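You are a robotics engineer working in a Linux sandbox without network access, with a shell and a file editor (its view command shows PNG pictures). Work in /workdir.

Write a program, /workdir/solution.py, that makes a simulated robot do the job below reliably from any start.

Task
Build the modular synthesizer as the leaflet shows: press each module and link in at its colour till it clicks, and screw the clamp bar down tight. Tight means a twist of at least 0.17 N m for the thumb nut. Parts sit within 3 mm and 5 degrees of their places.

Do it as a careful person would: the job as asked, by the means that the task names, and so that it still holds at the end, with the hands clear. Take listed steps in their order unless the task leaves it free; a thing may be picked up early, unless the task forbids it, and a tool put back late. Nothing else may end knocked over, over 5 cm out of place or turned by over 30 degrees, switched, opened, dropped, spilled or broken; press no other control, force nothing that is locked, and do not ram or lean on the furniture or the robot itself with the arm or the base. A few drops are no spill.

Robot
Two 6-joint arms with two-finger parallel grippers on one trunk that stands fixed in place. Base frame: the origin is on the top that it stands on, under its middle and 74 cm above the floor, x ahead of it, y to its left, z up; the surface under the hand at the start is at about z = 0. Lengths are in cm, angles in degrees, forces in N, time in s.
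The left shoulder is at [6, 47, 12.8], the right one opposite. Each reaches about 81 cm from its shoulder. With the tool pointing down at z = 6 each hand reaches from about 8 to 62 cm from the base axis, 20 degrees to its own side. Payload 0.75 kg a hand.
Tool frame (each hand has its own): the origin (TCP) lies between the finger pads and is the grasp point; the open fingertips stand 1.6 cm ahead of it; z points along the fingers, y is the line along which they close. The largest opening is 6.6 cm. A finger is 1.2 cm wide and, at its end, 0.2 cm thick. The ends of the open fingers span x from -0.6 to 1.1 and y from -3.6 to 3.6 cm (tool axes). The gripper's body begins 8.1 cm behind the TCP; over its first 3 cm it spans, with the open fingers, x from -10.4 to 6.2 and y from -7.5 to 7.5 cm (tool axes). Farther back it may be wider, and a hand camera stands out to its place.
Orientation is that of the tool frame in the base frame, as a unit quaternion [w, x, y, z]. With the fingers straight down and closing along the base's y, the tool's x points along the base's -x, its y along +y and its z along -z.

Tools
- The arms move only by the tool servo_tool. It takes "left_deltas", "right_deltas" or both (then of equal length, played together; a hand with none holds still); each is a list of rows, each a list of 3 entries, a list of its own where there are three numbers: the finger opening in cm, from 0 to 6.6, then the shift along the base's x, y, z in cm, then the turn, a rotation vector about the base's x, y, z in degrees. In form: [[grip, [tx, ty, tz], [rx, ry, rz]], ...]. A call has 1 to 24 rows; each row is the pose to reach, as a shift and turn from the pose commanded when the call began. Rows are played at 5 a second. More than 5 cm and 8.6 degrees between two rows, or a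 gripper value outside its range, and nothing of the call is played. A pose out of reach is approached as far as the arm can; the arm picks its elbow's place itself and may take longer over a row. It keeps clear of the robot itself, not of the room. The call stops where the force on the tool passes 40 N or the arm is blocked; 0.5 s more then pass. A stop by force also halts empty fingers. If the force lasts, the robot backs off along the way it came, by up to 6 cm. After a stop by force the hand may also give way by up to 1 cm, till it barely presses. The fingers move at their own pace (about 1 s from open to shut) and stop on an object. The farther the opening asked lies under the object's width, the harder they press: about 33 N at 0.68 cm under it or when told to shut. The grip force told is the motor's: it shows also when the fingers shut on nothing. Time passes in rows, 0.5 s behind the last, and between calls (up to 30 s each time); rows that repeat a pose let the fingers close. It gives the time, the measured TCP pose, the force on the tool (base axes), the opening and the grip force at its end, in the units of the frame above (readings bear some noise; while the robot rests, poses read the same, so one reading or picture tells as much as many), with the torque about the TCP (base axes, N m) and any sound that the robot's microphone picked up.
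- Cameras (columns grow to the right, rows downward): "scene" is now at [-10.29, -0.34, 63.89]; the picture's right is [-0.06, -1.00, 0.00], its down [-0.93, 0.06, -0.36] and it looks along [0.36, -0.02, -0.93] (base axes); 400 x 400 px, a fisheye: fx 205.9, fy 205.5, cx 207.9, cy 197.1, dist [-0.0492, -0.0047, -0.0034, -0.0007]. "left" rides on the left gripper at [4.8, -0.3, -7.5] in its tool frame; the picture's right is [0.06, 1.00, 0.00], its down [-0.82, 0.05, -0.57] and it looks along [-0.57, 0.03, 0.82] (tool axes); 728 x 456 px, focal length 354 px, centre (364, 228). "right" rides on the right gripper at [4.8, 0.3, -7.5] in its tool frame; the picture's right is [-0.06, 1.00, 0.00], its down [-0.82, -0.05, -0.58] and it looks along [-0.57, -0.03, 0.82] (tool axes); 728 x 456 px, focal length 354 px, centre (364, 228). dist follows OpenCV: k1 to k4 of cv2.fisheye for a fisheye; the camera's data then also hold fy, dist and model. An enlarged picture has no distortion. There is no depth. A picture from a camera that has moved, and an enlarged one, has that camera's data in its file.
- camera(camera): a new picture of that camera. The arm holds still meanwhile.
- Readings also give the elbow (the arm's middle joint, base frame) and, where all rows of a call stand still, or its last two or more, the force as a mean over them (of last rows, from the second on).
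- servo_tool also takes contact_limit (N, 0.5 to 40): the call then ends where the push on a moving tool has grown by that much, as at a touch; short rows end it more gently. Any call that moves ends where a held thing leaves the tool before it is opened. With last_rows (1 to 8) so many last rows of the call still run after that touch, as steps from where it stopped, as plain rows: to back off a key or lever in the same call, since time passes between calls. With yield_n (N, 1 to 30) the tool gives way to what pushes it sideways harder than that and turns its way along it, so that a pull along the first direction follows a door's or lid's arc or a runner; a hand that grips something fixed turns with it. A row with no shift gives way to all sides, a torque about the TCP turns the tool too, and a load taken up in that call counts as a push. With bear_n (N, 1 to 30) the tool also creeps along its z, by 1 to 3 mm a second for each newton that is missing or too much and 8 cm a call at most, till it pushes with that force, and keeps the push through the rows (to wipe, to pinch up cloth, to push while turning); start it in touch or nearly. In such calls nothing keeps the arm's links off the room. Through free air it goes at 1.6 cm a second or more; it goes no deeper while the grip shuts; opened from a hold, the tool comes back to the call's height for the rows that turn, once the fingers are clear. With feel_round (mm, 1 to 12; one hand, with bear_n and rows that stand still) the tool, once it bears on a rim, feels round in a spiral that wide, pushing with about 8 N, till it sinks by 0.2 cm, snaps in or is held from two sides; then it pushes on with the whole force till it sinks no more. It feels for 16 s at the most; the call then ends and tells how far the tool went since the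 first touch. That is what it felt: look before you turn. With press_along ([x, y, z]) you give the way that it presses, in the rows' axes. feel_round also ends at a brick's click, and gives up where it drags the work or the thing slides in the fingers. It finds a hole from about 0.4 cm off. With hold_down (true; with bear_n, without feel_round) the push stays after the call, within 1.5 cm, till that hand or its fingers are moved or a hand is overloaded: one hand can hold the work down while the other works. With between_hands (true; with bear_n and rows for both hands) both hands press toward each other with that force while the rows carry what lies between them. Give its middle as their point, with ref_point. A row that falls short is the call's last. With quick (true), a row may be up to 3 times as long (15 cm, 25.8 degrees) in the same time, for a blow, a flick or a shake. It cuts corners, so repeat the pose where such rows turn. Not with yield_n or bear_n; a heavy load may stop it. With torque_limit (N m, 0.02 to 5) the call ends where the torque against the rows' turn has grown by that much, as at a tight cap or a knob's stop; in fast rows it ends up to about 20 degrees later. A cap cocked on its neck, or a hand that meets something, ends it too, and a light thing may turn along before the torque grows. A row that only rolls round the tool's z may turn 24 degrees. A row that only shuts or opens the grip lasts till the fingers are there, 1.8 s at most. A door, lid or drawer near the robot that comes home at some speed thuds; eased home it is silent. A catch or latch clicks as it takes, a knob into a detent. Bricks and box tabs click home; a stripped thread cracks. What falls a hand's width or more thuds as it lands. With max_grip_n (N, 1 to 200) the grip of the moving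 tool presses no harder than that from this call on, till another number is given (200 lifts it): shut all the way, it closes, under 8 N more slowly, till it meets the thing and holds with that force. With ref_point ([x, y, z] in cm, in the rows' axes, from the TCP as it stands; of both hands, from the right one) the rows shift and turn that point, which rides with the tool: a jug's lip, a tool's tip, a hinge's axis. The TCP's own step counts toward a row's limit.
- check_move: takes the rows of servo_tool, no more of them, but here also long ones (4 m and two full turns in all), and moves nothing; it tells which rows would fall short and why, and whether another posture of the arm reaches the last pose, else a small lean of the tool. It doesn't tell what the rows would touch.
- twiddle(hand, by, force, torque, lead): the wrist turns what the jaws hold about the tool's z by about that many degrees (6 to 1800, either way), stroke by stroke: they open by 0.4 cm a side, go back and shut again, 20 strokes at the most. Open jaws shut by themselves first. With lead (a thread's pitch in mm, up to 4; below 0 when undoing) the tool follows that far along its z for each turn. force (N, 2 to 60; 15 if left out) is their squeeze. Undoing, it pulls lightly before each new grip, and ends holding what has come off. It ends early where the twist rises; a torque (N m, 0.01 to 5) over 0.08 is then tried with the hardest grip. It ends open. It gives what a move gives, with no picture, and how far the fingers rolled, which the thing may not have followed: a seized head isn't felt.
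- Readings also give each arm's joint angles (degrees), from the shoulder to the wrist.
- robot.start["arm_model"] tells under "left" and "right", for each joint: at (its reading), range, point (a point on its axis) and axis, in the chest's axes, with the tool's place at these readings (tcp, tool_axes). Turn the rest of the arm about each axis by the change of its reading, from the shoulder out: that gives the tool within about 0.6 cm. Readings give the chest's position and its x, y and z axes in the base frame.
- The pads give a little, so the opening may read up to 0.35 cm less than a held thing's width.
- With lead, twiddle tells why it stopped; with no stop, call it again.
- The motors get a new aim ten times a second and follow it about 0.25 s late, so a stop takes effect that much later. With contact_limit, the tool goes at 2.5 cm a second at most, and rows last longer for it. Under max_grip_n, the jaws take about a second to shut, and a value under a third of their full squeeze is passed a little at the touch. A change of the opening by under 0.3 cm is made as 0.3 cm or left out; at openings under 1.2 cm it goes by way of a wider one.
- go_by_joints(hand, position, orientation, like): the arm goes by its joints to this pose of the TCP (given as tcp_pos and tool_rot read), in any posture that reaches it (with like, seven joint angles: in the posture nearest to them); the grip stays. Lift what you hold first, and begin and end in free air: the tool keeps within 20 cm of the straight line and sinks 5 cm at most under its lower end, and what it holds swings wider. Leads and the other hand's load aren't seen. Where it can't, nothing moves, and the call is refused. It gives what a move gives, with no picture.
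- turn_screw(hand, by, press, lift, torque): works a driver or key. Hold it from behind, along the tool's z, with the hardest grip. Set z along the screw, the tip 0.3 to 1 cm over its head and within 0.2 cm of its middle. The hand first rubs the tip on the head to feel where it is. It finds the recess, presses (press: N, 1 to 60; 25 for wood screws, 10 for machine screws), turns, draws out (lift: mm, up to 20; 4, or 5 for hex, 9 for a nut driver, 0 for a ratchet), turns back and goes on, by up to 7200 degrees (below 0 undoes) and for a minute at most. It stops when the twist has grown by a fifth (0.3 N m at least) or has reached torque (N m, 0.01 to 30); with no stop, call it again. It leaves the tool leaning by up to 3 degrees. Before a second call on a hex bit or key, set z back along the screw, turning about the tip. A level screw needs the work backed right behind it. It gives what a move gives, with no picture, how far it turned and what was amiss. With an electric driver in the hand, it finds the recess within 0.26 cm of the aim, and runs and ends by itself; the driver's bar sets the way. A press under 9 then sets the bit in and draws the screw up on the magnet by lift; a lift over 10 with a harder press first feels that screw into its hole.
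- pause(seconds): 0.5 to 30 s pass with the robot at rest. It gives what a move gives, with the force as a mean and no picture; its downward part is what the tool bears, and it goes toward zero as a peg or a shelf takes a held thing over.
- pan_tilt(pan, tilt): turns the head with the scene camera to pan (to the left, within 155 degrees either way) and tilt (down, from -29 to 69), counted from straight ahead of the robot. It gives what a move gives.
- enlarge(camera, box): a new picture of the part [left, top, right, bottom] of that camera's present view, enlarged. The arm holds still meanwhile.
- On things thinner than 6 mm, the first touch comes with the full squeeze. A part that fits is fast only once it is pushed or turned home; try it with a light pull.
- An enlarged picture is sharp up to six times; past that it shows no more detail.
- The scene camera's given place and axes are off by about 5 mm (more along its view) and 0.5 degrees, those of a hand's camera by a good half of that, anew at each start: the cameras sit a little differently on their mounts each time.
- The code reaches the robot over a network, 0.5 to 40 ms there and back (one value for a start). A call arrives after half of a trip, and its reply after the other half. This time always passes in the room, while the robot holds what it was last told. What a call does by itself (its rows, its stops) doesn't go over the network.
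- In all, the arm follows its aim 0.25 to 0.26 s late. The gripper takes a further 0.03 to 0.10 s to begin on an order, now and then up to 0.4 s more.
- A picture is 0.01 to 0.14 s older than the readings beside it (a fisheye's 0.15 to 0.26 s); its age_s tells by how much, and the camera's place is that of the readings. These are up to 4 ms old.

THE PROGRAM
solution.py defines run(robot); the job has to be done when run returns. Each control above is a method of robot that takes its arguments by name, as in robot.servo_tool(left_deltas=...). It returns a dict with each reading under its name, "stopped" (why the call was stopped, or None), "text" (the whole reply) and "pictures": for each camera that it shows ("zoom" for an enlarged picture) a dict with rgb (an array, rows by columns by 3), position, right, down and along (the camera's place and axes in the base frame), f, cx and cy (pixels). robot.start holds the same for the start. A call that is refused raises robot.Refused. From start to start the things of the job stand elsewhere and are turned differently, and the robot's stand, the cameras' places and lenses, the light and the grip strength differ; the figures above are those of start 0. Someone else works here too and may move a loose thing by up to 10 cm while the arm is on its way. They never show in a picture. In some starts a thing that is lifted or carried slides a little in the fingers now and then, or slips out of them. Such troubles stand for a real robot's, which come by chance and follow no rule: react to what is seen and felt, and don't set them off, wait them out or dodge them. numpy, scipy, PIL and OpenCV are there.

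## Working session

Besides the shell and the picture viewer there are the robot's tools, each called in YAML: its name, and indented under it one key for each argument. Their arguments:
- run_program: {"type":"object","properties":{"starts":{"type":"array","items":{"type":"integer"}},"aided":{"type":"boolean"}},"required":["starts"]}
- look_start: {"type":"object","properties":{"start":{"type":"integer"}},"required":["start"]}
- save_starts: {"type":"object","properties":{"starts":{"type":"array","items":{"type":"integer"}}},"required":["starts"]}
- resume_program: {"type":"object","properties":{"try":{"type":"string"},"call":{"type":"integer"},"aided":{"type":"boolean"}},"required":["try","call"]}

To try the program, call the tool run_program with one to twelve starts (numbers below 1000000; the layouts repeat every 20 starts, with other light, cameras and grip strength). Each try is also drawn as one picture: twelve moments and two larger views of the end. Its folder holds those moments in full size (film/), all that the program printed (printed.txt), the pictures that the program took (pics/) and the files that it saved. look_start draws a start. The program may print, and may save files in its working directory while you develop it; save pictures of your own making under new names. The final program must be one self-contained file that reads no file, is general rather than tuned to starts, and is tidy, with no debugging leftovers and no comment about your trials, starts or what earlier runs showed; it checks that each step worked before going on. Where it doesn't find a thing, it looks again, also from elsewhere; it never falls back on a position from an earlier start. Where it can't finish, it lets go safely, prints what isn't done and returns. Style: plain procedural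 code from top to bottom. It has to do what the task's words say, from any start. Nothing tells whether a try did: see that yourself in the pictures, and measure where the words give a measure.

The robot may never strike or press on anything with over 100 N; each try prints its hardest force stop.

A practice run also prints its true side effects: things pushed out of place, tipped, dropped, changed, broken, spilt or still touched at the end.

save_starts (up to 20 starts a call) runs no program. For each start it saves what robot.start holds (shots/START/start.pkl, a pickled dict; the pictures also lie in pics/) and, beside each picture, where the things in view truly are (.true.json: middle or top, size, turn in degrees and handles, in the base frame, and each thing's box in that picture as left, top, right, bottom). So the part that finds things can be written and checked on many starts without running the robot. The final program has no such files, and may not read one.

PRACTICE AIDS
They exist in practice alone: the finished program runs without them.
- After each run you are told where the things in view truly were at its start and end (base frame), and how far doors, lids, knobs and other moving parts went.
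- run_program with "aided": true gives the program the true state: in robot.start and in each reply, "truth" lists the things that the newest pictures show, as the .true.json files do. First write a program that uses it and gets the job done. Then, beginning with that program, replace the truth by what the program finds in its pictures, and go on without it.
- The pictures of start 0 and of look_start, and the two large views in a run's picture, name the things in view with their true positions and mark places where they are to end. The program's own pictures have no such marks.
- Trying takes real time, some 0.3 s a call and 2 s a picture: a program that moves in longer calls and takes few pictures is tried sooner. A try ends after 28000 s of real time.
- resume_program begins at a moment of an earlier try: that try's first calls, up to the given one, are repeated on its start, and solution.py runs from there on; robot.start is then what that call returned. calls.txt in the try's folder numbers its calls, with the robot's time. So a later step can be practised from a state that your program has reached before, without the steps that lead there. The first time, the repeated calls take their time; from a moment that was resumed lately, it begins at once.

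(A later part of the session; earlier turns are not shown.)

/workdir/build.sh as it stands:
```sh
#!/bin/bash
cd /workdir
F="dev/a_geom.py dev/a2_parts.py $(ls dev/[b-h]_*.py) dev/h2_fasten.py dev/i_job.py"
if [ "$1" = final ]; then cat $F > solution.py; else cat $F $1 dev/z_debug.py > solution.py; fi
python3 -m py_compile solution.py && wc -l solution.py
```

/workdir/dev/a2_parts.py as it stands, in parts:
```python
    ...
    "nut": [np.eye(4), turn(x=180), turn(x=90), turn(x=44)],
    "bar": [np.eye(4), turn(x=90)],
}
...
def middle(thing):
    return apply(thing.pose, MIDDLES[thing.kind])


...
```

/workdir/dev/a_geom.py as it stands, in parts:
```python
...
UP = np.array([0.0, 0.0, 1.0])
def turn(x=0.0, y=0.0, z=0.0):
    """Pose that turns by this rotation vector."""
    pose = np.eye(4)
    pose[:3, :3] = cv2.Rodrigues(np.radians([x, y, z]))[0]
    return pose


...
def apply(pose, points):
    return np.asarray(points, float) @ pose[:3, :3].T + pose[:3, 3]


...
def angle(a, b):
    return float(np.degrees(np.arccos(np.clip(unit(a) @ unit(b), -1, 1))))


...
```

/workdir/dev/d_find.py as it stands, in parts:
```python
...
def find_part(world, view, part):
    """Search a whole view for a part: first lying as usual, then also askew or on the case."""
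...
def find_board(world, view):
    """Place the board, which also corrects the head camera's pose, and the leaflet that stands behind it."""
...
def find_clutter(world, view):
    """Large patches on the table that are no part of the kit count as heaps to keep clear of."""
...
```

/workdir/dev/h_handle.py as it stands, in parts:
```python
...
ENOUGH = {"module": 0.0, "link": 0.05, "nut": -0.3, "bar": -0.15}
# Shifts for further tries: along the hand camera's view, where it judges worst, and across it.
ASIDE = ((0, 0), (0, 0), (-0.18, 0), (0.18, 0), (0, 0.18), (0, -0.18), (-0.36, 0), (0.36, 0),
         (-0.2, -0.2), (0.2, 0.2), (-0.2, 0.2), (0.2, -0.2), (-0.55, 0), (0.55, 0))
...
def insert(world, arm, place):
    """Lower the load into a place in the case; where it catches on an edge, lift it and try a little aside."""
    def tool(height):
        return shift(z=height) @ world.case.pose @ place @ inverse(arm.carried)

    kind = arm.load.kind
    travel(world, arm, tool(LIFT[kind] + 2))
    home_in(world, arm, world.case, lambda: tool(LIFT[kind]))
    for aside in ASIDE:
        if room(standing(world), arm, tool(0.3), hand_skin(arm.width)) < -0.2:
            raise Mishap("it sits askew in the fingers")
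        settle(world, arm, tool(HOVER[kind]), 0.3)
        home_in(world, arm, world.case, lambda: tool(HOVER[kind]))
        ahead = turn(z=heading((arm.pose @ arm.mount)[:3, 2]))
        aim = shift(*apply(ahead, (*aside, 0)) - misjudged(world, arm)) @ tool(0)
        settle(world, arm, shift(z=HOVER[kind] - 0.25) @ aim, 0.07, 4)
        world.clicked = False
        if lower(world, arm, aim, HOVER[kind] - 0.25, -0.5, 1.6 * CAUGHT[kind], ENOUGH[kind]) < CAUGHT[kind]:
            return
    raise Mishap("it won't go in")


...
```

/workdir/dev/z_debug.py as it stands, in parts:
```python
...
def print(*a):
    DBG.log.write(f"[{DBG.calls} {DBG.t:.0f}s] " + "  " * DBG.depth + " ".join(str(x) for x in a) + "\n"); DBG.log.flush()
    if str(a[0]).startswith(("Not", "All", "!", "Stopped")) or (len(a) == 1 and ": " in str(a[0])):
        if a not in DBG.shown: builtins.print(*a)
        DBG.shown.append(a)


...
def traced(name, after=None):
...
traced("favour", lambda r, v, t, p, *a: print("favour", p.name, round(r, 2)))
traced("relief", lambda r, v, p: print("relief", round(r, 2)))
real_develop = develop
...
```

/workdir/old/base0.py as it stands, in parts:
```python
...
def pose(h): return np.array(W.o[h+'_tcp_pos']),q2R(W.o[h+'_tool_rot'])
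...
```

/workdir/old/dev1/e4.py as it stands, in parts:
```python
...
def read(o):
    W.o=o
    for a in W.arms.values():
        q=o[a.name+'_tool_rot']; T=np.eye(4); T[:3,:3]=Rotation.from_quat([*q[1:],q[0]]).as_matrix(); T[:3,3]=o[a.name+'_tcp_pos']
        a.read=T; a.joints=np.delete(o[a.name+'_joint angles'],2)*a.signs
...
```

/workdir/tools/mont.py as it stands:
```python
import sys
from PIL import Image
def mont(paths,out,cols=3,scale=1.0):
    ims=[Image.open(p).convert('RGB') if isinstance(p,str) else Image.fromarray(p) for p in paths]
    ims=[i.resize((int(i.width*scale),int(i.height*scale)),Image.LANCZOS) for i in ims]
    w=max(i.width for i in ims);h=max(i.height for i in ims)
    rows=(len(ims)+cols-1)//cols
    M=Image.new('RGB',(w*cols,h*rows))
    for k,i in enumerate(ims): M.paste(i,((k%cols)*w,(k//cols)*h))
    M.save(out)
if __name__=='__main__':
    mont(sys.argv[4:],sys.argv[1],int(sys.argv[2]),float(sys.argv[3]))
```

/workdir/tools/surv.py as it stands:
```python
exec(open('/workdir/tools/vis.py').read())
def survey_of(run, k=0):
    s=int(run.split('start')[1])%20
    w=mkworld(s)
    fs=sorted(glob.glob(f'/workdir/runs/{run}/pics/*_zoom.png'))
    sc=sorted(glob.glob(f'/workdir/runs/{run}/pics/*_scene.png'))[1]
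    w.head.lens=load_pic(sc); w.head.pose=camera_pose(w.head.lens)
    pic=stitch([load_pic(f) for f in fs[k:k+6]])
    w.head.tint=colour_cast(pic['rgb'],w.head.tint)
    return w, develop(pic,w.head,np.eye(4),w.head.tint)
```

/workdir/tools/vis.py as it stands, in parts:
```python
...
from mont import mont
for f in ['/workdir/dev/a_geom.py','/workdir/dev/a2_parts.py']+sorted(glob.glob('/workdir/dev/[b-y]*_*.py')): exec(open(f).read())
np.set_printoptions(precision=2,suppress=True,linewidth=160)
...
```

```bash
cd /workdir; python3 - <<'E'
def sub(f,a,b):
    s=open(f).read(); assert s.count(a)==1,(f,a,s.count(a))
    open(f,'w').write(s.replace(a,b))
sub('dev/a2_parts.py','''"bar": [np.eye(4), turn(x=90)],''','''"bar": [np.eye(4)],''')
E
python3 /tmp/t11.py link | sed 's/car .* :/:/; s/tilt [0-9/]*//; s/  */ /g' | cut -c1-110
```

```text
021_start0 blu l w3.0 l58 (33/58) rel [ 0.11 -0.01 0.16] : -0.0
021_start0 yel l w1.22 l0 (1/0) rel [-0.04 0.08 0.22] : 0.05
021_start3 blu l w3.0 l58 (29/58) rel [0.04 0.01 0.18] : 0.04
021_start3 yel r w1.22 l0 (0/0) rel [0.11 0.06 0. ] : 0.05
021_start3 red l w3.0 l48 (42/48) rel [-0.02 -0.03 0.35] : -0.02
021_start5 blu l w3.0 l58 (33/58) rel [-0.05 -0.04 0.09] : -0.23
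021_start5 yel r w3.0 l48 (44/48) rel [0.12 0.03 0.09] : -0.01
021_start5 red l w3.0 l48 (42/48) rel [0.03 0.07 0.21] : -0.25
021_start7 blu l w3.0 l58 (32/58) rel [ 0.05 -0.03 0.1 ] : 0.01
021_start8 blu r w3.0 l48 (37/48) rel [-0.05 0.04 0.23] : 0.19 -0.25
021_start8 yel r w3.0 l48 (42/48) rel [-0.06 0.1 0.29] : 0.21 -0.02
021_start8 red l w3.0 l48 (43/48) rel [0.03 0.05 0.17] : 0.04
021_start9 blu l w3.0 l58 (31/58) rel [0.05 0.04 0.34] : 0.36 -0.12
021_start9 yel l w3.0 l40 (50/40) rel [-0. 0.05 0.11] : -0.1
022_start0 blu l w3.0 l58 (33/58) rel [-0.06 0. 0.26] : 0.22 0.41 0.32 0.23 -0.18
022_start0 yel l w1.22 l0 (1/0) rel [-0.09 0.07 0.18] : -0.05
022_start0 red l w3.0 l58 (31/58) rel [0.01 0.02 0.25] : 0.22 0.42 0.31 -0.14

022_start11 blu l w3.0 l58 (29/58) rel [ 0.1 -0.02 0.09] : 0.0
022_start11 yel l w3.0 l40 (23/40) rel [ 0.05 -0.02 0.33] : 0.17 0.22 0.48 -0.19
022_start11 red l w3.0 l58 (40/58) rel [-0.01 -0. 0.19] : -0.27
022_start13 blu l w3.0 l48 (41/48) rel [-0.02 -0.03 0.3 ] : 0.21 0.3 0.53 -0.13
022_start13 yel l w1.22 l20 (20/20) rel [-0.07 0.03 0.27] : 0.47 0.2 0.03
022_start13 yel l w1.22 l0 (2/0) rel [-0.01 -0.04 0.25] : 0.17 -0.09
022_start13 red l w3.0 l48 (42/48) rel [-0.05 -0. 0.31] : 0.37 0.51 0.44 -0.13

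022_start15 blu l w3.0 l58 (33/58) rel [-0.03 -0.04 0.25] : 0.28 -0.08
022_start15 yel l w1.22 l0 (1/0) rel [ 0.06 -0.02 0.23] : -0.22
022_start15 red l w3.0 l48 (41/48) rel [ 0.01 -0.08 0.19] : -0.1
022_start16 blu l w3.0 l58 (31/58) rel [ 0.14 -0.03 0.16] : -0.29
022_start16 yel r w3.0 l48 (43/48) rel [-0.09 0.04 0.3 ] : 0.3 0.24 0.5 0.05
022_start16 red l w3.0 l48 (44/48) rel [ 0.09 -0.02 0.11] : -0.2
022_start17 blu l w3.0 l58 (32/58) rel [-0.09 -0.04 0.4 ] : 0.03
022_start17 yel r w1.22 l0 (1/0) rel [0.02 0.01 0.14] : -0.16
022_start17 red l w3.0 l48 (43/48) rel [ 0.04 -0.13 0.18] : -0.05
022_start18 blu l w3.0 l58 (31/58) rel [ 0.02 -0.02 0.23] : 0.01
022_start18 yel l w3.0 l48 (43/48) rel [-0.09 -0.1 0.23] : 0.09
022_start18 red l w3.0 l58 (31/58) rel [-0.09 0. 0.18] : 0.01

022_start7 blu l w3.0 l58 (33/58) rel [0. 0.05 0.15] : 0.05
022_start7 yel l w3.0 l48 (42/48) rel [ 0.06 -0. 0.23] : 0.14 0.13 0.3 -0.19
022_start7 red l w3.0 l48 (40/48) rel [0.13 0.01 0.18] : -0.24
022_start9 blu l w3.0 l58 (31/58) rel [-0.02 -0.02 0.33] : 0.35 0.46 0.44 -0.12
022_start9 yel l w3.0 l40 (52/40) rel [ 0.05 -0.02 0.21] : -0.26
022_start9 red l w3.0 l48 (41/48) rel [ 0.01 -0.07 0.12] : -0.15
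```

```bash
cd /workdir; python3 - <<'E'
def sub(f,a,b):
    s=open(f).read(); assert s.count(a)==1,(f,a,s.count(a))
    open(f,'w').write(s.replace(a,b))
sub('dev/h_handle.py','''apply(ahead, (*aside, 0))''','''apply(ahead, (aside[0] - AIM_SHORT[kind], aside[1], 0))''')
sub('dev/h_handle.py','''# Shifts for further tries''','''# kind: how far short of its place a part is aimed, along the hand camera's view
AIM_SHORT = {"module": 0.0, "link": 0.08, "nut": 0.0, "bar": 0.0}
# Shifts for further tries''')
sub('dev/h_handle.py','ASIDE = ((0, 0), (0, 0), (-0.18, 0), (0.18, 0),','ASIDE = ((0, 0), (-0.18, 0), (0, 0), (0.18, 0),')
sub('dev/z_debug.py','traced("relief"','traced("mistaken", lambda r, w, v, p: r and print("mistaken", p.name, middle(p)))\ntraced("relief"')
E
./build.sh; cat > /tmp/t21.py <<'E'
exec(open('/workdir/tools/surv.py').read())
for run in sys.argv[1:]:
    w,v=survey_of(run); find_board(w,v); t0=time.time()
    for kinds in (("case",), ("bar",), ("module",), ("link","nut")):
        if "link" in kinds: find_clutter(w,v)
        for part in sorted(w.parts, key=lambda part: "white" in part.name):
            if part.kind in kinds: find_part(w,v,part)
    print(run,round(time.time()-t0),[(p.name[:6],p.pose is not None and (middle(p).round(1).tolist(),round(angle(p.pose[:3,2],UP)))) for p in w.parts if p.kind in('nut','bar') or 'yellow' in p.name])
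E
python3 /tmp/t21.py 022_start14 022_start15 022_start19 022_start7; python3 tools/mont.py view/a.png 1 1 runs/022_start14/S0015.jpg; for k in module nut bar; do python3 /tmp/t11.py $k | sed 's/.* ://' | awk 'NF>1' | tr '\n' '|'; echo; done
```

```text
1919 solution.py
022_start14 17 [('clamp ', ([21.0, -17.5, 2.5], 2)), ('left t', ([15.5, 8.1, 1.0], 2)), ('right ', ([21.8, -3.4, 2.0], 1)), ('yellow', ([22.7, 17.1, 2.6], 3))]
022_start15 16 [('clamp ', ([20.4, -17.9, 2.4], 2)), ('left t', ([24.0, -15.5, 2.0], 1)), ('right ', ([22.0, -3.7, 2.0], 3)), ('yellow', ([22.0, 16.7, 2.6], 2))]
022_start19 18 [('clamp ', ([21.4, -18.0, 2.5], 1)), ('left t', ([16.2, -15.8, 0.9], 3)), ('right ', ([13.6, -3.8, 1.0], 1)), ('yellow', ([23.1, 16.7, 2.6], 3))]
022_start7 20 [('clamp ', ([20.4, -17.5, 2.4], 1)), ('left t', ([16.4, -15.6, 0.9], 4)), ('right ', ([13.0, 1.5, 1.0], 2)), ('yellow', ([16.0, 18.4, 0.6], 89))]
 1.91 0.46| 1.95 2.02 1.96 0.13| 1.99 1.93 1.92 0.19| 1.46 0.23| 1.83 1.96 0.54| 2.01 0.22|
 0.59 0.05| 0.72 -0.1| 0.71 0.23| 0.63 0.78 0.13| 0.79 0.11| 0.72 0.68 0.7 0.69 0.64 0.71 0.61 0.65 0.64 0.65 0.68 0.66 0.67 0.66| 0.66 0.7 0.65 -0.09|
 1.89 1.98 -0.15| 1.9 1.95 -0.1| 1.9 -0.07| 1.94 1.95 1.95 1.94 1.91 1.92 0.13| 1.97 -0.04| 1.8 -0.13| 1.99 -0.09|
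```

run_program:
  starts: [10,14,19,21,22,24,26,32,23,25,28,33]
  aided: true

```text
start 10: the program ran to its end; ended at 1607 s after 1318 calls; force stops 0; side effects: none; picture: runs/023_start10/film.png
truly, at the start (base frame, cm): synthesizer case middle [33.3, -2.1, 4.5], turned -90.0 degrees; clamp bar middle [20.8, -22.6, 2.4], turned -90.0 degrees; orange oscillator module middle [40.6, -33.1, 2.9], turned -151.0 degrees; purple filter module middle [35.6, 12.4, 2.9], turned -97.0 degrees; white amplifier module middle [35.9, 28.4, 2.9], turned -81.0 degrees; pink output module middle [34.4, -16.7, 2.9], turned -89.0 degrees; thumb nut middle [12.6, 7.4, 0.8], turned 83.0 degrees; thumb nut middle [11.9, 0.4, 0.8], turned 66.0 degrees; red shorting link middle [19.6, 18.8, 1.7], turned -55.0 degrees; yellow shorting link middle [13.7, 12.9, 0.6], turned 100.0 degrees; blue shorting link middle [14.1, 23.1, 0.6], turned 10.0 degrees; synthesizer kit board middle [30.8, -2.1, 1.0], turned -90.0 degrees; synthesizer leaflet middle [53.9, -2.1, 13.3], turned -90.0 degrees; yellow kids t-shirt middle [31.2, 42.7, 2.7], its own corners (two of the hem, then the upper outer ends) [[24.3, 44.2, 0.1], [37.8, 53.7, 0.7], [38.8, 40.0, 0.2], [31.0, 41.4, 0.1]], the middle of its top edge [37.4, 39.9, 0.6], 20% lying open
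truly, at the end (base frame, cm): synthesizer case middle [33.3, -1.9, 4.5], turned -89.0 degrees; clamp bar middle [39.0, -1.8, 6.1], turned 92.0 degrees; orange oscillator module middle [33.2, 3.7, 4.9], turned -89.0 degrees; purple filter module middle [33.2, 0.0, 4.9], turned -89.0 degrees; white amplifier module middle [33.3, -3.7, 4.9], turned -89.0 degrees; pink output module middle [33.4, -7.4, 4.9], turned -89.0 degrees; thumb nut middle [38.8, 7.2, 7.3], turned 39.0 degrees; thumb nut middle [39.2, -10.8, 7.3], turned -83.0 degrees; red shorting link middle [28.5, 1.7, 6.9], turned 90.0 degrees; yellow shorting link middle [28.6, -2.0, 6.9], turned 89.0 degrees; blue shorting link middle [28.6, -5.7, 6.9], turned 90.0 degrees; yellow kids t-shirt middle [31.2, 42.7, 2.7], its own corners (two of the hem, then the upper outer ends) [[24.3, 44.2, 0.1], [37.8, 53.7, 0.7], [38.8, 40.0, 0.2], [31.0, 41.4, 0.1]], the middle of its top edge [37.4, 39.9, 0.6], 20% lying open
blue link: the blue link isn't where it was
All parts are fitted.
! calls 1318 cpu 104

start 14: the program ran to its end; ended at 1415 s after 1185 calls; force stops 0; side effects: none; picture: runs/023_start14/film.png
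truly, at the start (base frame, cm): synthesizer case middle [33.3, 2.9, 4.5], turned -90.0 degrees; clamp bar middle [20.8, -17.6, 2.4], turned -90.0 degrees; orange oscillator module middle [35.5, -30.3, 2.6], turned -90.0 degrees; purple filter module middle [34.3, 19.9, 4.1], turned -92.0 degrees; white amplifier module middle [34.3, 28.4, 4.1], turned -88.0 degrees; pink output module middle [30.6, -17.7, 2.9], turned 15.0 degrees; thumb nut middle [15.2, 8.0, 0.8], turned -100.0 degrees; red shorting link middle [24.6, 22.6, 1.7], turned -154.0 degrees; blue shorting link middle [20.6, 32.6, 1.7], turned -59.0 degrees; synthesizer kit board middle [30.8, 2.9, 1.0], turned -90.0 degrees; synthesizer leaflet middle [53.9, 2.9, 13.3], turned -90.0 degrees; yellow kids t-shirt middle [31.2, 47.7, 2.7], its own corners (two of the hem, then the upper outer ends) [[24.3, 49.2, 0.1], [37.8, 58.7, 0.7], [38.8, 45.0, 0.2], [31.0, 46.4, 0.1]], the middle of its top edge [37.4, 44.9, 0.6], 20% lying open
truly, at the end (base frame, cm): synthesizer case middle [33.3, 3.0, 4.5], turned -90.0 degrees; clamp bar middle [39.0, 2.9, 6.1], turned 90.0 degrees; orange oscillator module middle [33.3, 8.5, 4.9], turned -90.0 degrees; purple filter module middle [33.3, 4.8, 4.9], turned -90.0 degrees; white amplifier module middle [33.3, 1.1, 4.9], turned -90.0 degrees; pink output module middle [33.3, -2.6, 4.9], turned -90.0 degrees; thumb nut middle [39.0, -6.0, 7.3], turned 160.0 degrees; thumb nut middle [39.0, 12.0, 7.3], turned 13.0 degrees; red shorting link middle [28.6, 6.7, 6.9], turned 90.0 degrees; yellow shorting link middle [28.6, 2.9, 6.9], turned -89.0 degrees; blue shorting link middle [28.6, -0.8, 6.9], turned 87.0 degrees; yellow kids t-shirt middle [31.2, 47.7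, 2.7], its own corners (two of the hem, then the upper outer ends) [[24.3, 49.2, 0.1], [37.8, 58.7, 0.7], [38.8, 45.0, 0.2], [31.0, 46.4, 0.1]], the middle of its top edge [37.4, 44.9, 0.6], 20% lying open
All parts are fitted.
! calls 1185 cpu 88

start 19: the program ran to its end; ended at 1671 s after 1323 calls; force stops 0; side effects: none; picture: runs/023_start19/film.png
truly, at the start (base frame, cm): synthesizer case middle [31.3, 6.4, 4.5], turned 2.0 degrees; clamp bar middle [20.8, -17.6, 2.4], turned -90.0 degrees; orange oscillator module middle [36.0, -29.7, 3.0], turned -78.0 degrees; purple filter module middle [32.3, 20.2, 2.9], turned -109.0 degrees; white amplifier module middle [34.3, 28.4, 4.1], turned -88.0 degrees; pink output module middle [34.3, -14.1, 4.1], turned -93.0 degrees; red shorting link middle [10.7, 18.3, 0.6], turned 93.0 degrees; yellow shorting link middle [22.3, 16.9, 2.4], turned -90.0 degrees; blue shorting link middle [19.9, 22.0, 1.7], turned 83.0 degrees; synthesizer kit board middle [30.8, 2.9, 1.0], turned -90.0 degrees; synthesizer leaflet middle [54.2, 1.8, 13.3], turned -91.0 degrees; yellow kids t-shirt middle [31.2, 47.7, 2.7], its own corners (two of the hem, then the upper outer ends) [[24.3, 49.2, 0.1], [37.8, 58.7, 0.7], [38.8, 45.0, 0.2], [31.0, 46.4, 0.1]], the middle of its top edge [37.4, 44.9, 0.6], 20% lying open
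truly, at the end (base frame, cm): synthesizer case middle [31.3, 6.5, 4.5], turned 1.0 degrees; clamp bar middle [31.2, 12.2, 6.1], turned -178.0 degrees; orange oscillator module middle [25.7, 6.4, 4.9], turned 1.0 degrees; purple filter module middle [29.4, 6.5, 4.9], turned 1.0 degrees; white amplifier module middle [33.1, 6.6, 4.9], turned 1.0 degrees; pink output module middle [36.8, 6.7, 4.9], turned 1.0 degrees; thumb nut middle [40.1, 12.5, 7.3], turned 74.0 degrees; thumb nut middle [22.1, 12.0, 7.3], turned -138.0 degrees; red shorting link middle [27.7, 1.8, 6.9], turned 2.0 degrees; yellow shorting link middle [31.4, 1.8, 6.9], turned 1.0 degrees; blue shorting link middle [35.1, 1.9, 6.9], turned 4.0 degrees; yellow kids t-shirt middle [31.2, 47.7, 2.7], its own corners (two of the hem, then the upper outer ends) [[24.3, 49.2, 0.1], [37.8, 58.7, 0.7], [38.8, 45.0, 0.2], [31.0, 46.4, 0.1]], the middle of its top edge [37.4, 44.9, 0.6], 20% lying open
blue link: the blue link isn't where it was
All parts are fitted.
! calls 1323 cpu 106

start 21: the program ran to its end; ended at 1508 s after 1241 calls; force stops 0; side effects: none; picture: runs/023_start21/film.png
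truly, at the start (base frame, cm): synthesizer case middle [33.3, 2.9, 4.5], turned -90.0 degrees; clamp bar middle [20.8, -17.6, 2.4], turned -90.0 degrees; orange oscillator module middle [39.2, -27.7, 2.9], turned -168.0 degrees; purple filter module middle [34.3, 19.9, 4.1], turned -92.0 degrees; white amplifier module middle [35.1, 32.2, 2.9], turned -96.0 degrees; pink output module middle [34.3, -14.1, 4.1], turned -93.0 degrees; thumb nut middle [14.3, -6.9, 0.8], turned -117.0 degrees; thumb nut middle [13.1, 5.6, 0.8], turned -75.0 degrees; synthesizer kit board middle [30.8, 2.9, 1.0], turned -90.0 degrees; synthesizer leaflet middle [53.9, 2.9, 13.3], turned -90.0 degrees; yellow kids t-shirt middle [31.2, 47.7, 2.7], its own corners (two of the hem, then the upper outer ends) [[24.3, 49.2, 0.1], [37.8, 58.7, 0.7], [38.8, 45.0, 0.2], [31.0, 46.4, 0.1]], the middle of its top edge [37.4, 44.9, 0.6], 20% lying open
truly, at the end (base frame, cm): synthesizer case middle [33.2, 2.8, 4.5], turned -91.0 degrees; clamp bar middle [38.9, 2.8, 6.1], turned 89.0 degrees; orange oscillator module middle [33.3, 8.4, 4.9], turned -91.0 degrees; purple filter module middle [33.2, 4.7, 4.9], turned -91.0 degrees; white amplifier module middle [33.1, 1.0, 4.9], turned -91.0 degrees; pink output module middle [33.1, -2.7, 4.9], turned -91.0 degrees; thumb nut middle [39.0, 11.7, 7.3], turned 152.0 degrees; thumb nut middle [38.7, -6.3, 7.3], turned 144.0 degrees; red shorting link middle [28.5, 6.6, 6.9], turned 87.0 degrees; yellow shorting link middle [28.5, 2.9, 6.9], turned 90.0 degrees; blue shorting link middle [28.4, -0.8, 6.9], turned 87.0 degrees; yellow kids t-shirt middle [31.2, 47.7, 2.7], its own corners (two of the hem, then the upper outer ends) [[24.3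, 49.2, 0.1], [37.8, 58.7, 0.7], [38.8, 45.0, 0.2], [31.0, 46.4, 0.1]], the middle of its top edge [37.4, 44.9, 0.6], 20% lying open
white module: the fingers missed it
All parts are fitted.
! calls 1241 cpu 89

start 22: the program ran to its end; ended at 1450 s after 1225 calls; force stops 0; side effects: none; picture: runs/023_start22/film.png
truly, at the start (base frame, cm): synthesizer case middle [33.3, 2.9, 4.5], turned -90.0 degrees; clamp bar middle [20.8, -17.6, 2.4], turned -90.0 degrees; orange oscillator module middle [32.9, -30.5, 2.8], turned -64.0 degrees; purple filter module middle [34.3, 19.9, 4.1], turned -92.0 degrees; white amplifier module middle [34.3, 28.4, 4.1], turned -88.0 degrees; pink output module middle [34.3, -14.1, 4.1], turned -93.0 degrees; thumb nut middle [13.4, 9.1, 0.8], turned -69.0 degrees; thumb nut middle [15.1, 2.1, 0.8], turned -45.0 degrees; red shorting link middle [7.5, 21.3, 0.6], turned -63.0 degrees; yellow shorting link middle [12.9, 15.5, 0.6], turned -111.0 degrees; blue shorting link middle [19.1, 26.8, 1.7], turned -161.0 degrees; synthesizer kit board middle [30.8, 2.9, 1.0], turned -90.0 degrees; yellow kids t-shirt middle [31.2, 47.7, 2.7], its own corners (two of the hem, then the upper outer ends) [[24.3, 49.2, 0.1], [37.8, 58.7, 0.7], [38.8, 45.0, 0.2], [31.0, 46.4, 0.1]], the middle of its top edge [37.4, 44.9, 0.6], 20% lying open; synthesizer leaflet middle [53.9, 2.9, 13.3], turned -90.0 degrees
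truly, at the end (base frame, cm): synthesizer case middle [33.3, 3.0, 4.5], turned -90.0 degrees; clamp bar middle [38.9, 2.9, 6.1], turned 90.0 degrees; orange oscillator module middle [33.3, 8.5, 4.9], turned -90.0 degrees; purple filter module middle [33.3, 4.8, 4.9], turned -90.0 degrees; white amplifier module middle [33.3, 1.1, 4.9], turned -90.0 degrees; pink output module middle [33.3, -2.6, 4.9], turned -90.0 degrees; thumb nut middle [39.0, -6.0, 7.3], turned 135.0 degrees; thumb nut middle [39.0, 12.0, 7.3], turned -54.0 degrees; red shorting link middle [28.6, 6.7, 6.9], turned 91.0 degrees; yellow shorting link middle [28.6, 3.0, 6.9], turned 88.0 degrees; blue shorting link middle [28.6, -0.7, 6.9], turned 92.0 degrees; yellow kids t-shirt middle [31.2, 47.7, 2.7], its own corners (two of the hem, then the upper outer ends) [[24.3, 49.2, 0.1], [37.8, 58.7, 0.7], [38.8, 45.0, 0.2], [31.0, 46.4, 0.1]], the middle of its top edge [37.4, 44.9, 0.6], 20% lying open
All parts are fitted.
! calls 1225 cpu 85

start 24: the program ran to its end; ended at 1613 s after 1326 calls; force stops 0; side effects: none; picture: runs/023_start24/film.png
truly, at the start (base frame, cm): synthesizer case middle [33.3, -7.1, 4.5], turned -90.0 degrees; clamp bar middle [20.8, -27.6, 2.4], turned -90.0 degrees; orange oscillator module middle [25.2, -39.4, 2.9], turned -1.0 degrees; purple filter module middle [34.3, 9.9, 4.1], turned -92.0 degrees; white amplifier module middle [36.5, 20.1, 2.9], turned 75.0 degrees; pink output module middle [32.7, -21.6, 2.9], turned 84.0 degrees; red shorting link middle [11.6, 17.8, 0.6], turned 147.0 degrees; blue shorting link middle [19.3, 23.9, 1.7], turned -15.0 degrees; synthesizer kit board middle [30.8, -7.1, 1.0], turned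 -90.0 degrees; synthesizer leaflet middle [54.8, -4.8, 13.3], turned -90.0 degrees; yellow kids t-shirt middle [31.2, 37.7, 2.7], its own corners (two of the hem, then the upper outer ends) [[24.3, 39.2, 0.1], [37.8, 48.7, 0.7], [38.8, 35.0, 0.2], [31.0, 36.4, 0.1]], the middle of its top edge [37.4, 34.9, 0.6], 20% lying open
truly, at the end (base frame, cm): synthesizer case middle [33.2, -6.7, 4.5], turned -88.0 degrees; clamp bar middle [39.0, -6.5, 6.1], turned 91.0 degrees; orange oscillator module middle [33.1, -1.2, 4.9], turned -89.0 degrees; purple filter module middle [33.2, -4.9, 4.9], turned -89.0 degrees; white amplifier module middle [33.3, -8.6, 4.9], turned -89.0 degrees; pink output module middle [33.4, -12.3, 4.9], turned -89.0 degrees; thumb nut middle [38.7, 2.4, 7.3], turned -179.0 degrees; thumb nut middle [39.2, -15.6, 7.3], turned 91.0 degrees; red shorting link middle [28.4, -3.2, 6.9], turned 90.0 degrees; yellow shorting link middle [28.5, -6.9, 6.9], turned -89.0 degrees; blue shorting link middle [28.6, -10.5, 6.9], turned 93.0 degrees; yellow kids t-shirt middle [31.2, 37.7, 2.7], its own corners (two of the hem, then the upper outer ends) [[24.3, 39.2, 0.1], [37.8, 48.7, 0.7], [38.8, 35.0, 0.2], [31.0, 36.4, 0.1]], the middle of its top edge [37.4, 34.9, 0.6], 20% lying open
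orange module: it stands beside its seat
clamp bar: no hand can take it as it lies
All parts are fitted.
! calls 1326 cpu 106

start 26: the program ran to its end; ended at 1664 s after 1395 calls; force stops 0; side effects: none; picture: runs/023_start26/film.png
truly, at the start (base frame, cm): synthesizer case middle [33.3, 2.9, 4.5], turned -90.0 degrees; clamp bar middle [20.8, -17.6, 2.4], turned -90.0 degrees; orange oscillator module middle [27.8, -26.2, 2.9], turned 168.0 degrees; purple filter module middle [34.3, 19.9, 4.1], turned -92.0 degrees; white amplifier module middle [32.6, 31.0, 2.9], turned -82.0 degrees; pink output module middle [31.2, -10.9, 2.9], turned -93.0 degrees; thumb nut middle [14.3, -12.2, 0.8], turned -105.0 degrees; thumb nut middle [20.9, 11.9, 1.9], turned -35.0 degrees; red shorting link middle [19.9, 25.4, 1.7], turned 2.0 degrees; yellow shorting link middle [12.3, 15.3, 0.6], turned -174.0 degrees; blue shorting link middle [8.7, 25.1, 0.6], turned -123.0 degrees; synthesizer kit board middle [30.8, 2.9, 1.0], turned -90.0 degrees; yellow kids t-shirt middle [31.2, 47.7, 2.7], its own corners (two of the hem, then the upper outer ends) [[24.3, 49.2, 0.1], [37.8, 58.7, 0.7], [38.8, 45.0, 0.2], [31.0, 46.4, 0.1]], the middle of its top edge [37.4, 44.9, 0.6], 20% lying open; synthesizer leaflet middle [53.9, 2.9, 13.3], turned -90.0 degrees
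truly, at the end (base frame, cm): synthesizer case middle [33.0, 2.7, 4.5], turned -92.0 degrees; clamp bar middle [38.6, 2.4, 6.1], turned 88.0 degrees; orange oscillator module middle [33.2, 8.3, 4.9], turned -92.0 degrees; purple filter module middle [33.1, 4.6, 4.9], turned -92.0 degrees; white amplifier module middle [33.0, 0.9, 4.9], turned -92.0 degrees; pink output module middle [32.9, -2.8, 4.9], turned -92.0 degrees; thumb nut middle [39.0, 11.5, 7.3], turned -152.0 degrees; thumb nut middle [38.4, -6.5, 7.3], turned 165.0 degrees; red shorting link middle [28.5, 6.5, 6.9], turned 88.0 degrees; yellow shorting link middle [28.3, 2.8, 6.9], turned 87.0 degrees; blue shorting link middle [28.2, -0.8, 6.9], turned 88.0 degrees; yellow kids t-shirt middle [31.2, 47.7, 2.7], its own corners (two of the hem, then the upper outer ends) [[24.3, 49.2, 0.1], [37.8, 58.7, 0.7], [38.8, 45.0, 0.2], [31.0, 46.4, 0.1]], the middle of its top edge [37.4, 44.9, 0.6], 20% lying open
All parts are fitted.
! calls 1395 cpu 113

start 32: the program ran to its end; ended at 1503 s after 1164 calls; force stops 0; side effects: none; picture: runs/023_start32/film.png
truly, at the start (base frame, cm): synthesizer case middle [33.5, -5.6, 4.5], turned 91.0 degrees; clamp bar middle [20.8, -27.6, 2.4], turned -90.0 degrees; orange oscillator module middle [39.9, -35.9, 2.9], turned -122.0 degrees; purple filter module middle [34.3, 9.9, 4.1], turned -92.0 degrees; white amplifier module middle [36.2, 16.9, 2.9], turned 88.0 degrees; pink output module middle [34.3, -24.1, 4.1], turned -93.0 degrees; thumb nut middle [19.9, -5.5, 1.9], turned -80.0 degrees; thumb nut middle [13.9, -10.0, 0.8], turned -128.0 degrees; red shorting link middle [19.0, 12.3, 1.7], turned 107.0 degrees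; yellow shorting link middle [11.7, 7.5, 0.6], turned -88.0 degrees; blue shorting link middle [24.0, 23.5, 1.7], turned 35.0 degrees; synthesizer kit board middle [30.8, -7.1, 1.0], turned -90.0 degrees; synthesizer leaflet middle [53.9, -7.1, 13.3], turned -90.0 degrees; yellow kids t-shirt middle [31.2, 37.7, 2.7], its own corners (two of the hem, then the upper outer ends) [[24.3, 39.2, 0.1], [37.8, 48.7, 0.7], [38.8, 35.0, 0.2], [31.0, 36.4, 0.1]], the middle of its top edge [37.4, 34.9, 0.6], 20% lying open
truly, at the end (base frame, cm): synthesizer case middle [33.4, -5.7, 4.5], turned 91.0 degrees; clamp bar middle [27.8, -5.7, 6.1], turned 91.0 degrees; orange oscillator module middle [33.6, -11.2, 4.9], turned 92.0 degrees; purple filter module middle [33.5, -7.5, 4.9], turned 92.0 degrees; white amplifier module middle [33.4, -3.8, 4.9], turned 92.0 degrees; pink output module middle [33.3, -0.1, 4.9], turned 91.0 degrees; thumb nut middle [28.0, -14.8, 7.3], turned 124.0 degrees; red shorting link middle [38.2, -9.3, 6.9], turned 93.0 degrees; yellow shorting link middle [38.1, -5.6, 6.9], turned 94.0 degrees; blue shorting link middle [38.0, -1.9, 6.9], turned 94.0 degrees; yellow kids t-shirt middle [31.2, 37.7, 2.7], its own corners (two of the hem, then the upper outer ends) [[24.3, 39.2, 0.1], [37.8, 48.7, 0.7], [38.8, 35.0, 0.2], [31.0, 36.4, 0.1]], the middle of its top edge [37.4, 34.9, 0.6], 20% lying open
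All parts are fitted.
! calls 1164 cpu 86

start 23: the program ran to its end; ended at 2087 s after 1555 calls; force stops 0; side effects: none; picture: runs/023_start23/film.png
truly, at the start (base frame, cm): synthesizer case middle [33.3, -7.1, 4.5], turned -90.0 degrees; clamp bar middle [20.8, -27.6, 2.4], turned -90.0 degrees; orange oscillator module middle [30.3, -38.3, 2.9], turned 54.0 degrees; purple filter module middle [34.3, 9.9, 4.1], turned -92.0 degrees; white amplifier module middle [36.2, 16.1, 2.9], turned 98.0 degrees; pink output module middle [35.4, -27.9, 2.9], turned 78.0 degrees; thumb nut middle [14.7, -14.4, 0.8], turned -17.0 degrees; thumb nut middle [14.4, -23.9, 0.8], turned 47.0 degrees; blue shorting link middle [14.5, 27.6, 0.6], turned -56.0 degrees; synthesizer kit board middle [30.8, -7.1, 1.0], turned -90.0 degrees; synthesizer leaflet middle [54.2, -8.6, 13.3], turned -89.0 degrees; yellow kids t-shirt middle [31.2, 37.7, 2.7], its own corners (two of the hem, then the upper outer ends) [[24.3, 39.2, 0.1], [37.8, 48.7, 0.7], [38.8, 35.0, 0.2], [31.0, 36.4, 0.1]], the middle of its top edge [37.4, 34.9, 0.6], 20% lying open
truly, at the end (base frame, cm): synthesizer case middle [33.0, -7.0, 4.5], turned -89.0 degrees; clamp bar middle [38.6, -6.9, 6.1], turned 91.0 degrees; orange oscillator module middle [32.9, -1.4, 4.9], turned -89.0 degrees; purple filter module middle [33.0, -5.1, 4.9], turned -89.0 degrees; white amplifier module middle [33.1, -8.8, 4.9], turned -89.0 degrees; pink output module middle [33.1, -12.5, 4.9], turned -89.0 degrees; thumb nut middle [38.9, -15.9, 7.3], turned -173.0 degrees; thumb nut middle [38.6, 2.1, 7.3], turned 29.0 degrees; red shorting link middle [28.2, -3.3, 6.9], turned 90.0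 degrees; yellow shorting link middle [28.3, -7.0, 6.9], turned -88.0 degrees; blue shorting link middle [28.4, -10.7, 6.9], turned 89.0 degrees; yellow kids t-shirt middle [31.2, 37.7, 2.7], its own corners (two of the hem, then the upper outer ends) [[24.3, 39.2, 0.1], [37.8, 48.7, 0.7], [38.8, 35.0, 0.2], [31.0, 36.4, 0.1]], the middle of its top edge [37.4, 34.9, 0.6], 20% lying open
white module: it stands beside its seat
left thumb nut: the left hand was stopped on its way
left thumb nut: the right hand was stopped on its way
left thumb nut: the right hand was stopped
All parts are fitted.
! calls 1555 cpu 146

start 25: the program ran to its end; ended at 1687 s after 1413 calls; force stops 0; side effects: none; picture: runs/023_start25/film.png
truly, at the start (base frame, cm): synthesizer case middle [33.3, -7.1, 4.5], turned -90.0 degrees; clamp bar middle [20.8, -27.6, 2.4], turned -90.0 degrees; orange oscillator module middle [36.0, -35.0, 2.9], turned 147.0 degrees; purple filter module middle [34.1, 11.9, 2.9], turned -83.0 degrees; white amplifier module middle [34.3, 18.4, 4.1], turned -88.0 degrees; pink output module middle [34.3, -24.1, 4.1], turned -93.0 degrees; thumb nut middle [15.4, -26.3, 0.8], turned -88.0 degrees; thumb nut middle [19.4, -4.1, 1.9], turned -118.0 degrees; red shorting link middle [24.3, 13.1, 1.7], turned -90.0 degrees; yellow shorting link middle [8.9, 6.6, 0.6], turned -96.0 degrees; blue shorting link middle [21.3, 23.8, 1.7], turned 14.0 degrees; synthesizer kit board middle [30.8, -7.1, 1.0], turned -90.0 degrees; synthesizer leaflet middle [54.6, -6.5, 13.3], turned -91.0 degrees; yellow kids t-shirt middle [31.2, 37.7, 2.7], its own corners (two of the hem, then the upper outer ends) [[24.3, 39.2, 0.1], [37.8, 48.7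, 0.7], [38.8, 35.0, 0.2], [31.0, 36.4, 0.1]], the middle of its top edge [37.4, 34.9, 0.6], 20% lying open
truly, at the end (base frame, cm): synthesizer case middle [33.1, -6.8, 4.5], turned -88.0 degrees; clamp bar middle [38.8, -6.6, 6.1], turned -88.0 degrees; orange oscillator module middle [32.9, -1.2, 4.9], turned -87.0 degrees; purple filter module middle [33.1, -4.9, 4.9], turned -88.0 degrees; white amplifier module middle [33.2, -8.6, 4.9], turned -88.0 degrees; pink output module middle [33.3, -12.3, 4.9], turned -88.0 degrees; thumb nut middle [38.5, 2.4, 7.3], turned -122.0 degrees; thumb nut middle [39.2, -15.6, 7.3], turned 89.0 degrees; red shorting link middle [28.3, -3.3, 6.9], turned 90.0 degrees; yellow shorting link middle [28.4, -7.0, 6.9], turned 93.0 degrees; blue shorting link middle [28.6, -10.7, 6.9], turned 93.0 degrees; yellow kids t-shirt middle [31.2, 37.7, 2.7], its own corners (two of the hem, then the upper outer ends) [[24.3, 39.2, 0.1], [37.8, 48.7, 0.7], [38.8, 35.0, 0.2], [31.0, 36.4, 0.1]], the middle of its top edge [37.4, 34.9, 0.6], 20% lying open
All parts are fitted.
! calls 1413 cpu 108

start 28: the program ran to its end; ended at 1506 s after 1184 calls; force stops 0; side effects: none; picture: runs/023_start28/film.png
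truly, at the start (base frame, cm): synthesizer case middle [33.3, -7.1, 4.5], turned -90.0 degrees; clamp bar middle [20.8, -27.6, 2.4], turned -90.0 degrees; orange oscillator module middle [37.8, -35.9, 2.9], turned 140.0 degrees; purple filter module middle [34.3, 9.9, 4.1], turned -92.0 degrees; white amplifier module middle [37.7, 20.3, 2.9], turned 65.0 degrees; pink output module middle [34.3, -24.1, 4.1], turned -93.0 degrees; red shorting link middle [19.5, 12.0, 1.7], turned 83.0 degrees; yellow shorting link middle [12.0, 6.3, 0.6], turned -108.0 degrees; blue shorting link middle [17.2, 20.7, 1.2], turned 33.0 degrees; synthesizer kit board middle [30.8, -7.1, 1.0], turned -90.0 degrees; synthesizer leaflet middle [53.9, -7.1, 13.3], turned -90.0 degrees; yellow kids t-shirt middle [31.2, 37.7, 2.7], its own corners (two of the hem, then the upper outer ends) [[24.3, 39.2, 0.1], [37.8, 48.7, 0.7], [38.8, 35.0, 0.2], [31.0, 36.4, 0.1]], the middle of its top edge [37.4, 34.9, 0.6], 20% lying open
truly, at the end (base frame, cm): synthesizer case middle [33.2, -6.9, 4.5], turned -89.0 degrees; clamp bar middle [38.9, -6.7, 6.1], turned 91.0 degrees; orange oscillator module middle [33.0, -1.3, 4.9], turned -89.0 degrees; purple filter module middle [33.1, -5.0, 4.9], turned -88.0 degrees; white amplifier module middle [33.2, -8.7, 4.9], turned -89.0 degrees; pink output module middle [33.3, -12.4, 4.9], turned -89.0 degrees; thumb nut middle [39.0, -15.8, 7.3], turned 32.0 degrees; thumb nut middle [38.7, 2.2, 7.3], turned -85.0 degrees; red shorting link middle [28.4, -3.3, 6.9], turned 91.0 degrees; yellow shorting link middle [28.5, -7.0, 6.9], turned 91.0 degrees; blue shorting link middle [28.5, -10.7, 6.9], turned 92.0 degrees; yellow kids t-shirt middle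 [31.2, 37.7, 2.7], its own corners (two of the hem, then the upper outer ends) [[24.3, 39.2, 0.1], [37.8, 48.7, 0.7], [38.8, 35.0, 0.2], [31.0, 36.4, 0.1]], the middle of its top edge [37.4, 34.9, 0.6], 20% lying open
orange module: it has slipped in the fingers
All parts are fitted.
! calls 1184 cpu 85

start 33: the program ran to its end; ended at 1469 s after 1216 calls; force stops 1, the hardest at 45 N; side effects: none; picture: runs/023_start33/film.png
truly, at the start (base frame, cm): synthesizer case middle [32.7, 5.3, 4.5], turned 94.0 degrees; clamp bar middle [20.8, -17.6, 2.4], turned -90.0 degrees; orange oscillator module middle [33.1, -24.7, 2.9], turned -120.0 degrees; purple filter module middle [34.3, 19.9, 4.1], turned -92.0 degrees; white amplifier module middle [34.3, 28.4, 4.1], turned -88.0 degrees; pink output module middle [34.3, -14.1, 4.1], turned -93.0 degrees; thumb nut middle [14.6, -0.2, 0.8], turned -55.0 degrees; thumb nut middle [13.2, -5.7, 0.8], turned -149.0 degrees; red shorting link middle [16.0, 21.6, 0.6], turned 11.0 degrees; yellow shorting link middle [22.3, 16.9, 2.4], turned -90.0 degrees; blue shorting link middle [24.4, 29.1, 1.7], turned 100.0 degrees; synthesizer kit board middle [30.8, 2.9, 1.0], turned -90.0 degrees; synthesizer leaflet middle [54.8, 0.4, 13.3], turned -90.0 degrees; yellow kids t-shirt middle [31.2, 47.7, 2.7], its own corners (two of the hem, then the upper outer ends) [[24.3, 49.2, 0.1], [37.8, 58.7, 0.7], [38.8, 45.0, 0.2], [31.0, 46.4, 0.1]], the middle of its top edge [37.4, 44.9, 0.6], 20% lying open
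truly, at the end (base frame, cm): synthesizer case middle [32.6, 5.2, 4.5], turned 94.0 degrees; clamp bar middle [27.0, 4.8, 6.1], turned -86.0 degrees; orange oscillator module middle [33.0, -0.3, 4.9], turned 94.0 degrees; purple filter module middle [32.7, 3.4, 4.9], turned 94.0 degrees; white amplifier module middle [32.5, 7.1, 4.9], turned 95.0 degrees; pink output module middle [32.2, 10.8, 4.9], turned 94.0 degrees; thumb nut middle [27.6, -4.2, 7.3], turned 172.0 degrees; thumb nut middle [26.3, 13.8, 7.3], turned -59.0 degrees; red shorting link middle [37.6, 1.9, 6.9], turned 92.0 degrees; yellow shorting link middle [37.3, 5.6, 6.9], turned -85.0 degrees; blue shorting link middle [37.0, 9.3, 6.9], turned 93.0 degrees; yellow kids t-shirt middle [31.2, 47.7, 2.7], its own corners (two of the hem, then the upper outer ends) [[24.3, 49.2, 0.1], [37.8, 58.7, 0.7], [38.8, 45.0, 0.2], [31.0, 46.4, 0.1]], the middle of its top edge [37.4, 44.9, 0.6], 20% lying open
yellow link: the left hand was stopped
All parts are fitted.
! calls 1216 cpu 93
```

```bash
cd /workdir; for s in 24 23 33 21 28 10 19; do echo "== $s"; grep -n -B7 -m3 "MISHAP" runs/023_start$s/log.txt | grep -v "^--" | sed 's/err \[[^]]*\] | /| /; s/  */ /g' | cut -c1-230 | tail -9; done
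```

```text
== 24
160:[384 492s] MISHAP no hand can take it as it lies
162-[384 492s] recover 
163-[384 492s] survey 
164-[392 497s] carry clamp bar 
165-[392 497s] locate clamp bar
166-[392 497s] inspect clamp bar
167-[395 503s] look right True | case 282/0.49 err [ 0.36 -0.45 -1.18] tilt 0/0; clamp bar 93/0.92 err [ 0.14 -1.34 -0.8 ] tilt 8/0; left thumb nut 17/0.47 err [ 0.27 -0.59 0.17] tilt 2/0; right thumb nut 19/0.16 err [ 0.29 -0.64 
168-[395 503s] plan None
169:[395 503s] MISHAP no hand can take it as it lies
== 23
208-[463 582s] plan l w2.5 l0 (1/0) from [12.81 0.07 -0.1 ] t1 to [38.73 2.28 7.22]
209-[463 582s] pick left thumb nut 
210-[468 591s] look left True | case 88/0.59 err [-0.23 0.39 -1.18] tilt 0/0; left thumb nut 67/0.97 err [-0.29 0.48 0.06] tilt 1/0
211-[475 598s] look left True | case 44/0.43 err [-0.21 0.37 -1.18] tilt 0/0; left thumb nut 49/0.71 err [-0.22 0.47 0.01] tilt 2/1 | carried [-0.13 -0. -0.11 0.05 -1.61 -0.31] w 2.34 like 0.95
212-[475 598s] range left (np.float64(-55.0), np.float64(155.0))
213-[475 598s] insert left 
214-[476 601s] reply servo_tool ['stopped in row 4 (left hand): the held thing left the tool; the commanded pose is now the measured one']
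215:[476 601s] MISHAP the left hand was stopped on its way
216:[476 601s] MISHAP the left hand was stopped on its way
== 33
307-[1008 1238s] look left True | case 158/0.41 err [-0.39 -0.36 -1.18] tilt 0/0; yellow link 46/1.00 err [-0.28 -0.26 0.31] tilt 1/0; red link 36/0.92 err [-0.23 -0.29 0.05] tilt 93/90
308-[1008 1238s] hunt yellow link 31 [22. 16.64 2.68] tilt 2 46/1.00/0.96
309-[1008 1238s] plan l w1.22 l0 (1/0) from [22.03 16.65 2.01] t1 to [36.9 5.14 6.81]
310-[1008 1238s] pick yellow link 
311-[1012 1247s] look left True | case 48/0.94 err [-0.31 -0.22 -1.18] tilt 0/0; yellow link 62/1.00 err [-0.29 -0.18 0.36] tilt 1/0; red link 23/1.00 err [-0.23 -0.29 0.05] tilt 93/90
312-[1015 1249s] look left True | case 35/1.00 err [-0.3 -0.2 -1.18] tilt 0/0; yellow link 62/1.00 err [-0.29 -0.16 0.38] tilt 1/0; red link 25/1.00 err [-0.23 -0.29 0.05] tilt 93/90
313-[1017 1252s] reply servo_tool ['stops so far: 1, the hardest at 45 N', 'stopped in row 2 (left hand): the force on the tool passed its limit at 45 N (the readings are from after the stop); the commanded pose is now the measure
314:[1017 1252s] MISHAP the left hand was stopped
315:[1017 1252s] MISHAP the left hand was stopped
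== 21
93-[205 258s] inspect white module
94-[209 264s] look left True | case 18/0.94 err [ 0.88 0.15 -1.19] tilt 0/0; white module 230/0.51 err [1. 0.26 0.02] tilt 87/86; right thumb nut 17/0.88 err [0.78 0.19 0.18] tilt 2/0; blue link 33/0.85 err [1.15 0.31 0.04] tilt 8
95-[209 264s] favour white module -0.75
96-[209 264s] plan l w3.7 l-20 (20/20) from [36.13 32.86 2.91] t86 to [ 13.35 -16.2 1.8 ] > r w3.0 l58 (28/58) from [ 13.35 -16.2 1.8 ] t86 to [34.17 1.2 6.71]
97-[209 264s] pick white module 
98-[212 270s] look left True | white module 236/0.58 err [0.97 0.2 0.1 ] tilt 87/86; blue link 17/1.00 err [1.15 0.31 0.04] tilt 86/90
99-[215 272s] look left True | white module 218/0.61 err [1.02 0.25 0.2 ] tilt 86/86; blue link 23/1.00 err [1.15 0.31 0.04] tilt 86/90
100:[220 277s] MISHAP the fingers missed it
101:[220 277s] MISHAP the fingers missed it
== 28
27-[38 69s] favour orange module 0.54
28-[38 69s] plan r w3.0 l48 (39/48) from [ 38.31 -35.75 3. ] t87 to [33.36 -1.2 6.71]
29-[38 69s] pick orange module 
30-[42 75s] look right True | orange module 330/0.76 err [0.22 0.4 0.1 ] tilt 87/86
31-[47 81s] look right True | pink module 12/0.83 err [ 0.2 0.26 -0.05] tilt 0/0; orange module 324/0.83 err [0.19 0.4 0.06] tilt 87/86 | carried [ 0.07 0.02 -0.08 -0.17 -0.08 0.38] w 2.9 like 0.91
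32-[47 81s] insert right 
33-[52 91s] look right True | red link 22/0.91 err [0.15 0.39 0.04] tilt 88/90; orange module 316/0.14 err [0.02 0.26 0.79] tilt 1/1 | carried [-0.03 -0.01 -0.24 0.19 -0.72 0.2 ] w 2.9 like 0.39
34:[52 91s] MISHAP it has slipped in the fingers
35:[52 91s] MISHAP it has slipped in the fingers
== 10
323-[1073 1315s] locate blue link
324-[1073 1315s] inspect blue link
325-[1080 1331s] look left True | blue link 68/0.91 err [ 0.1 -0.21 0.15] tilt 89/90; red link 72/0.90 err [-0.02 -0.08 0.01] tilt 90/90
326-[1080 1331s] hunt blue link 41 [14.2 22.9 0.77] tilt 89 65/0.98/0.93
327-[1080 1331s] plan l w3.0 l58 (31/58) from [14.08 23.59 0.76] t89 to [28.81 -5.62 6.82]
328-[1080 1331s] pick blue link 
329-[1084 1338s] look left True | blue link 77/0.00 err [-0.9 -8.8 0.17] tilt 89/90; yellow link 58/0.98 err [ 0.25 -0.03 0.13] tilt 87/90
330:[1084 1338s] MISHAP the blue link isn't where it was
331:[1084 1338s] MISHAP the blue link isn't where it was
== 19
319-[1042 1324s] locate blue link
320-[1042 1324s] inspect blue link
321-[1045 1327s] look left True | case 109/0.95 err [ 0.78 -0.32 -1.19] tilt 0/0; blue link 67/0.94 err [ 0.89 -0.41 -0.01] tilt 88/90
322-[1045 1327s] hunt blue link 41 [13.09 5.79 0.58] tilt 88 67/0.94/0.95
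323-[1045 1327s] plan r w3.0 l58 (30/58) from [12.74 6.4 0.57] t88 to [35.86 1.54 6.81]
324-[1045 1327s] pick blue link 
325-[1054 1347s] look right True | case 35/0.83 err [ 0.72 -0.33 -1.19] tilt 0/0; blue link 73/0.00 err [-1.51 -6.31 -0.01] tilt 88/90; red link 23/0.96 err [ 0.98 -0.14 0.04] tilt 89/90
326:[1054 1347s] MISHAP the blue link isn't where it was
327:[1054 1347s] MISHAP the blue link isn't where it was
```

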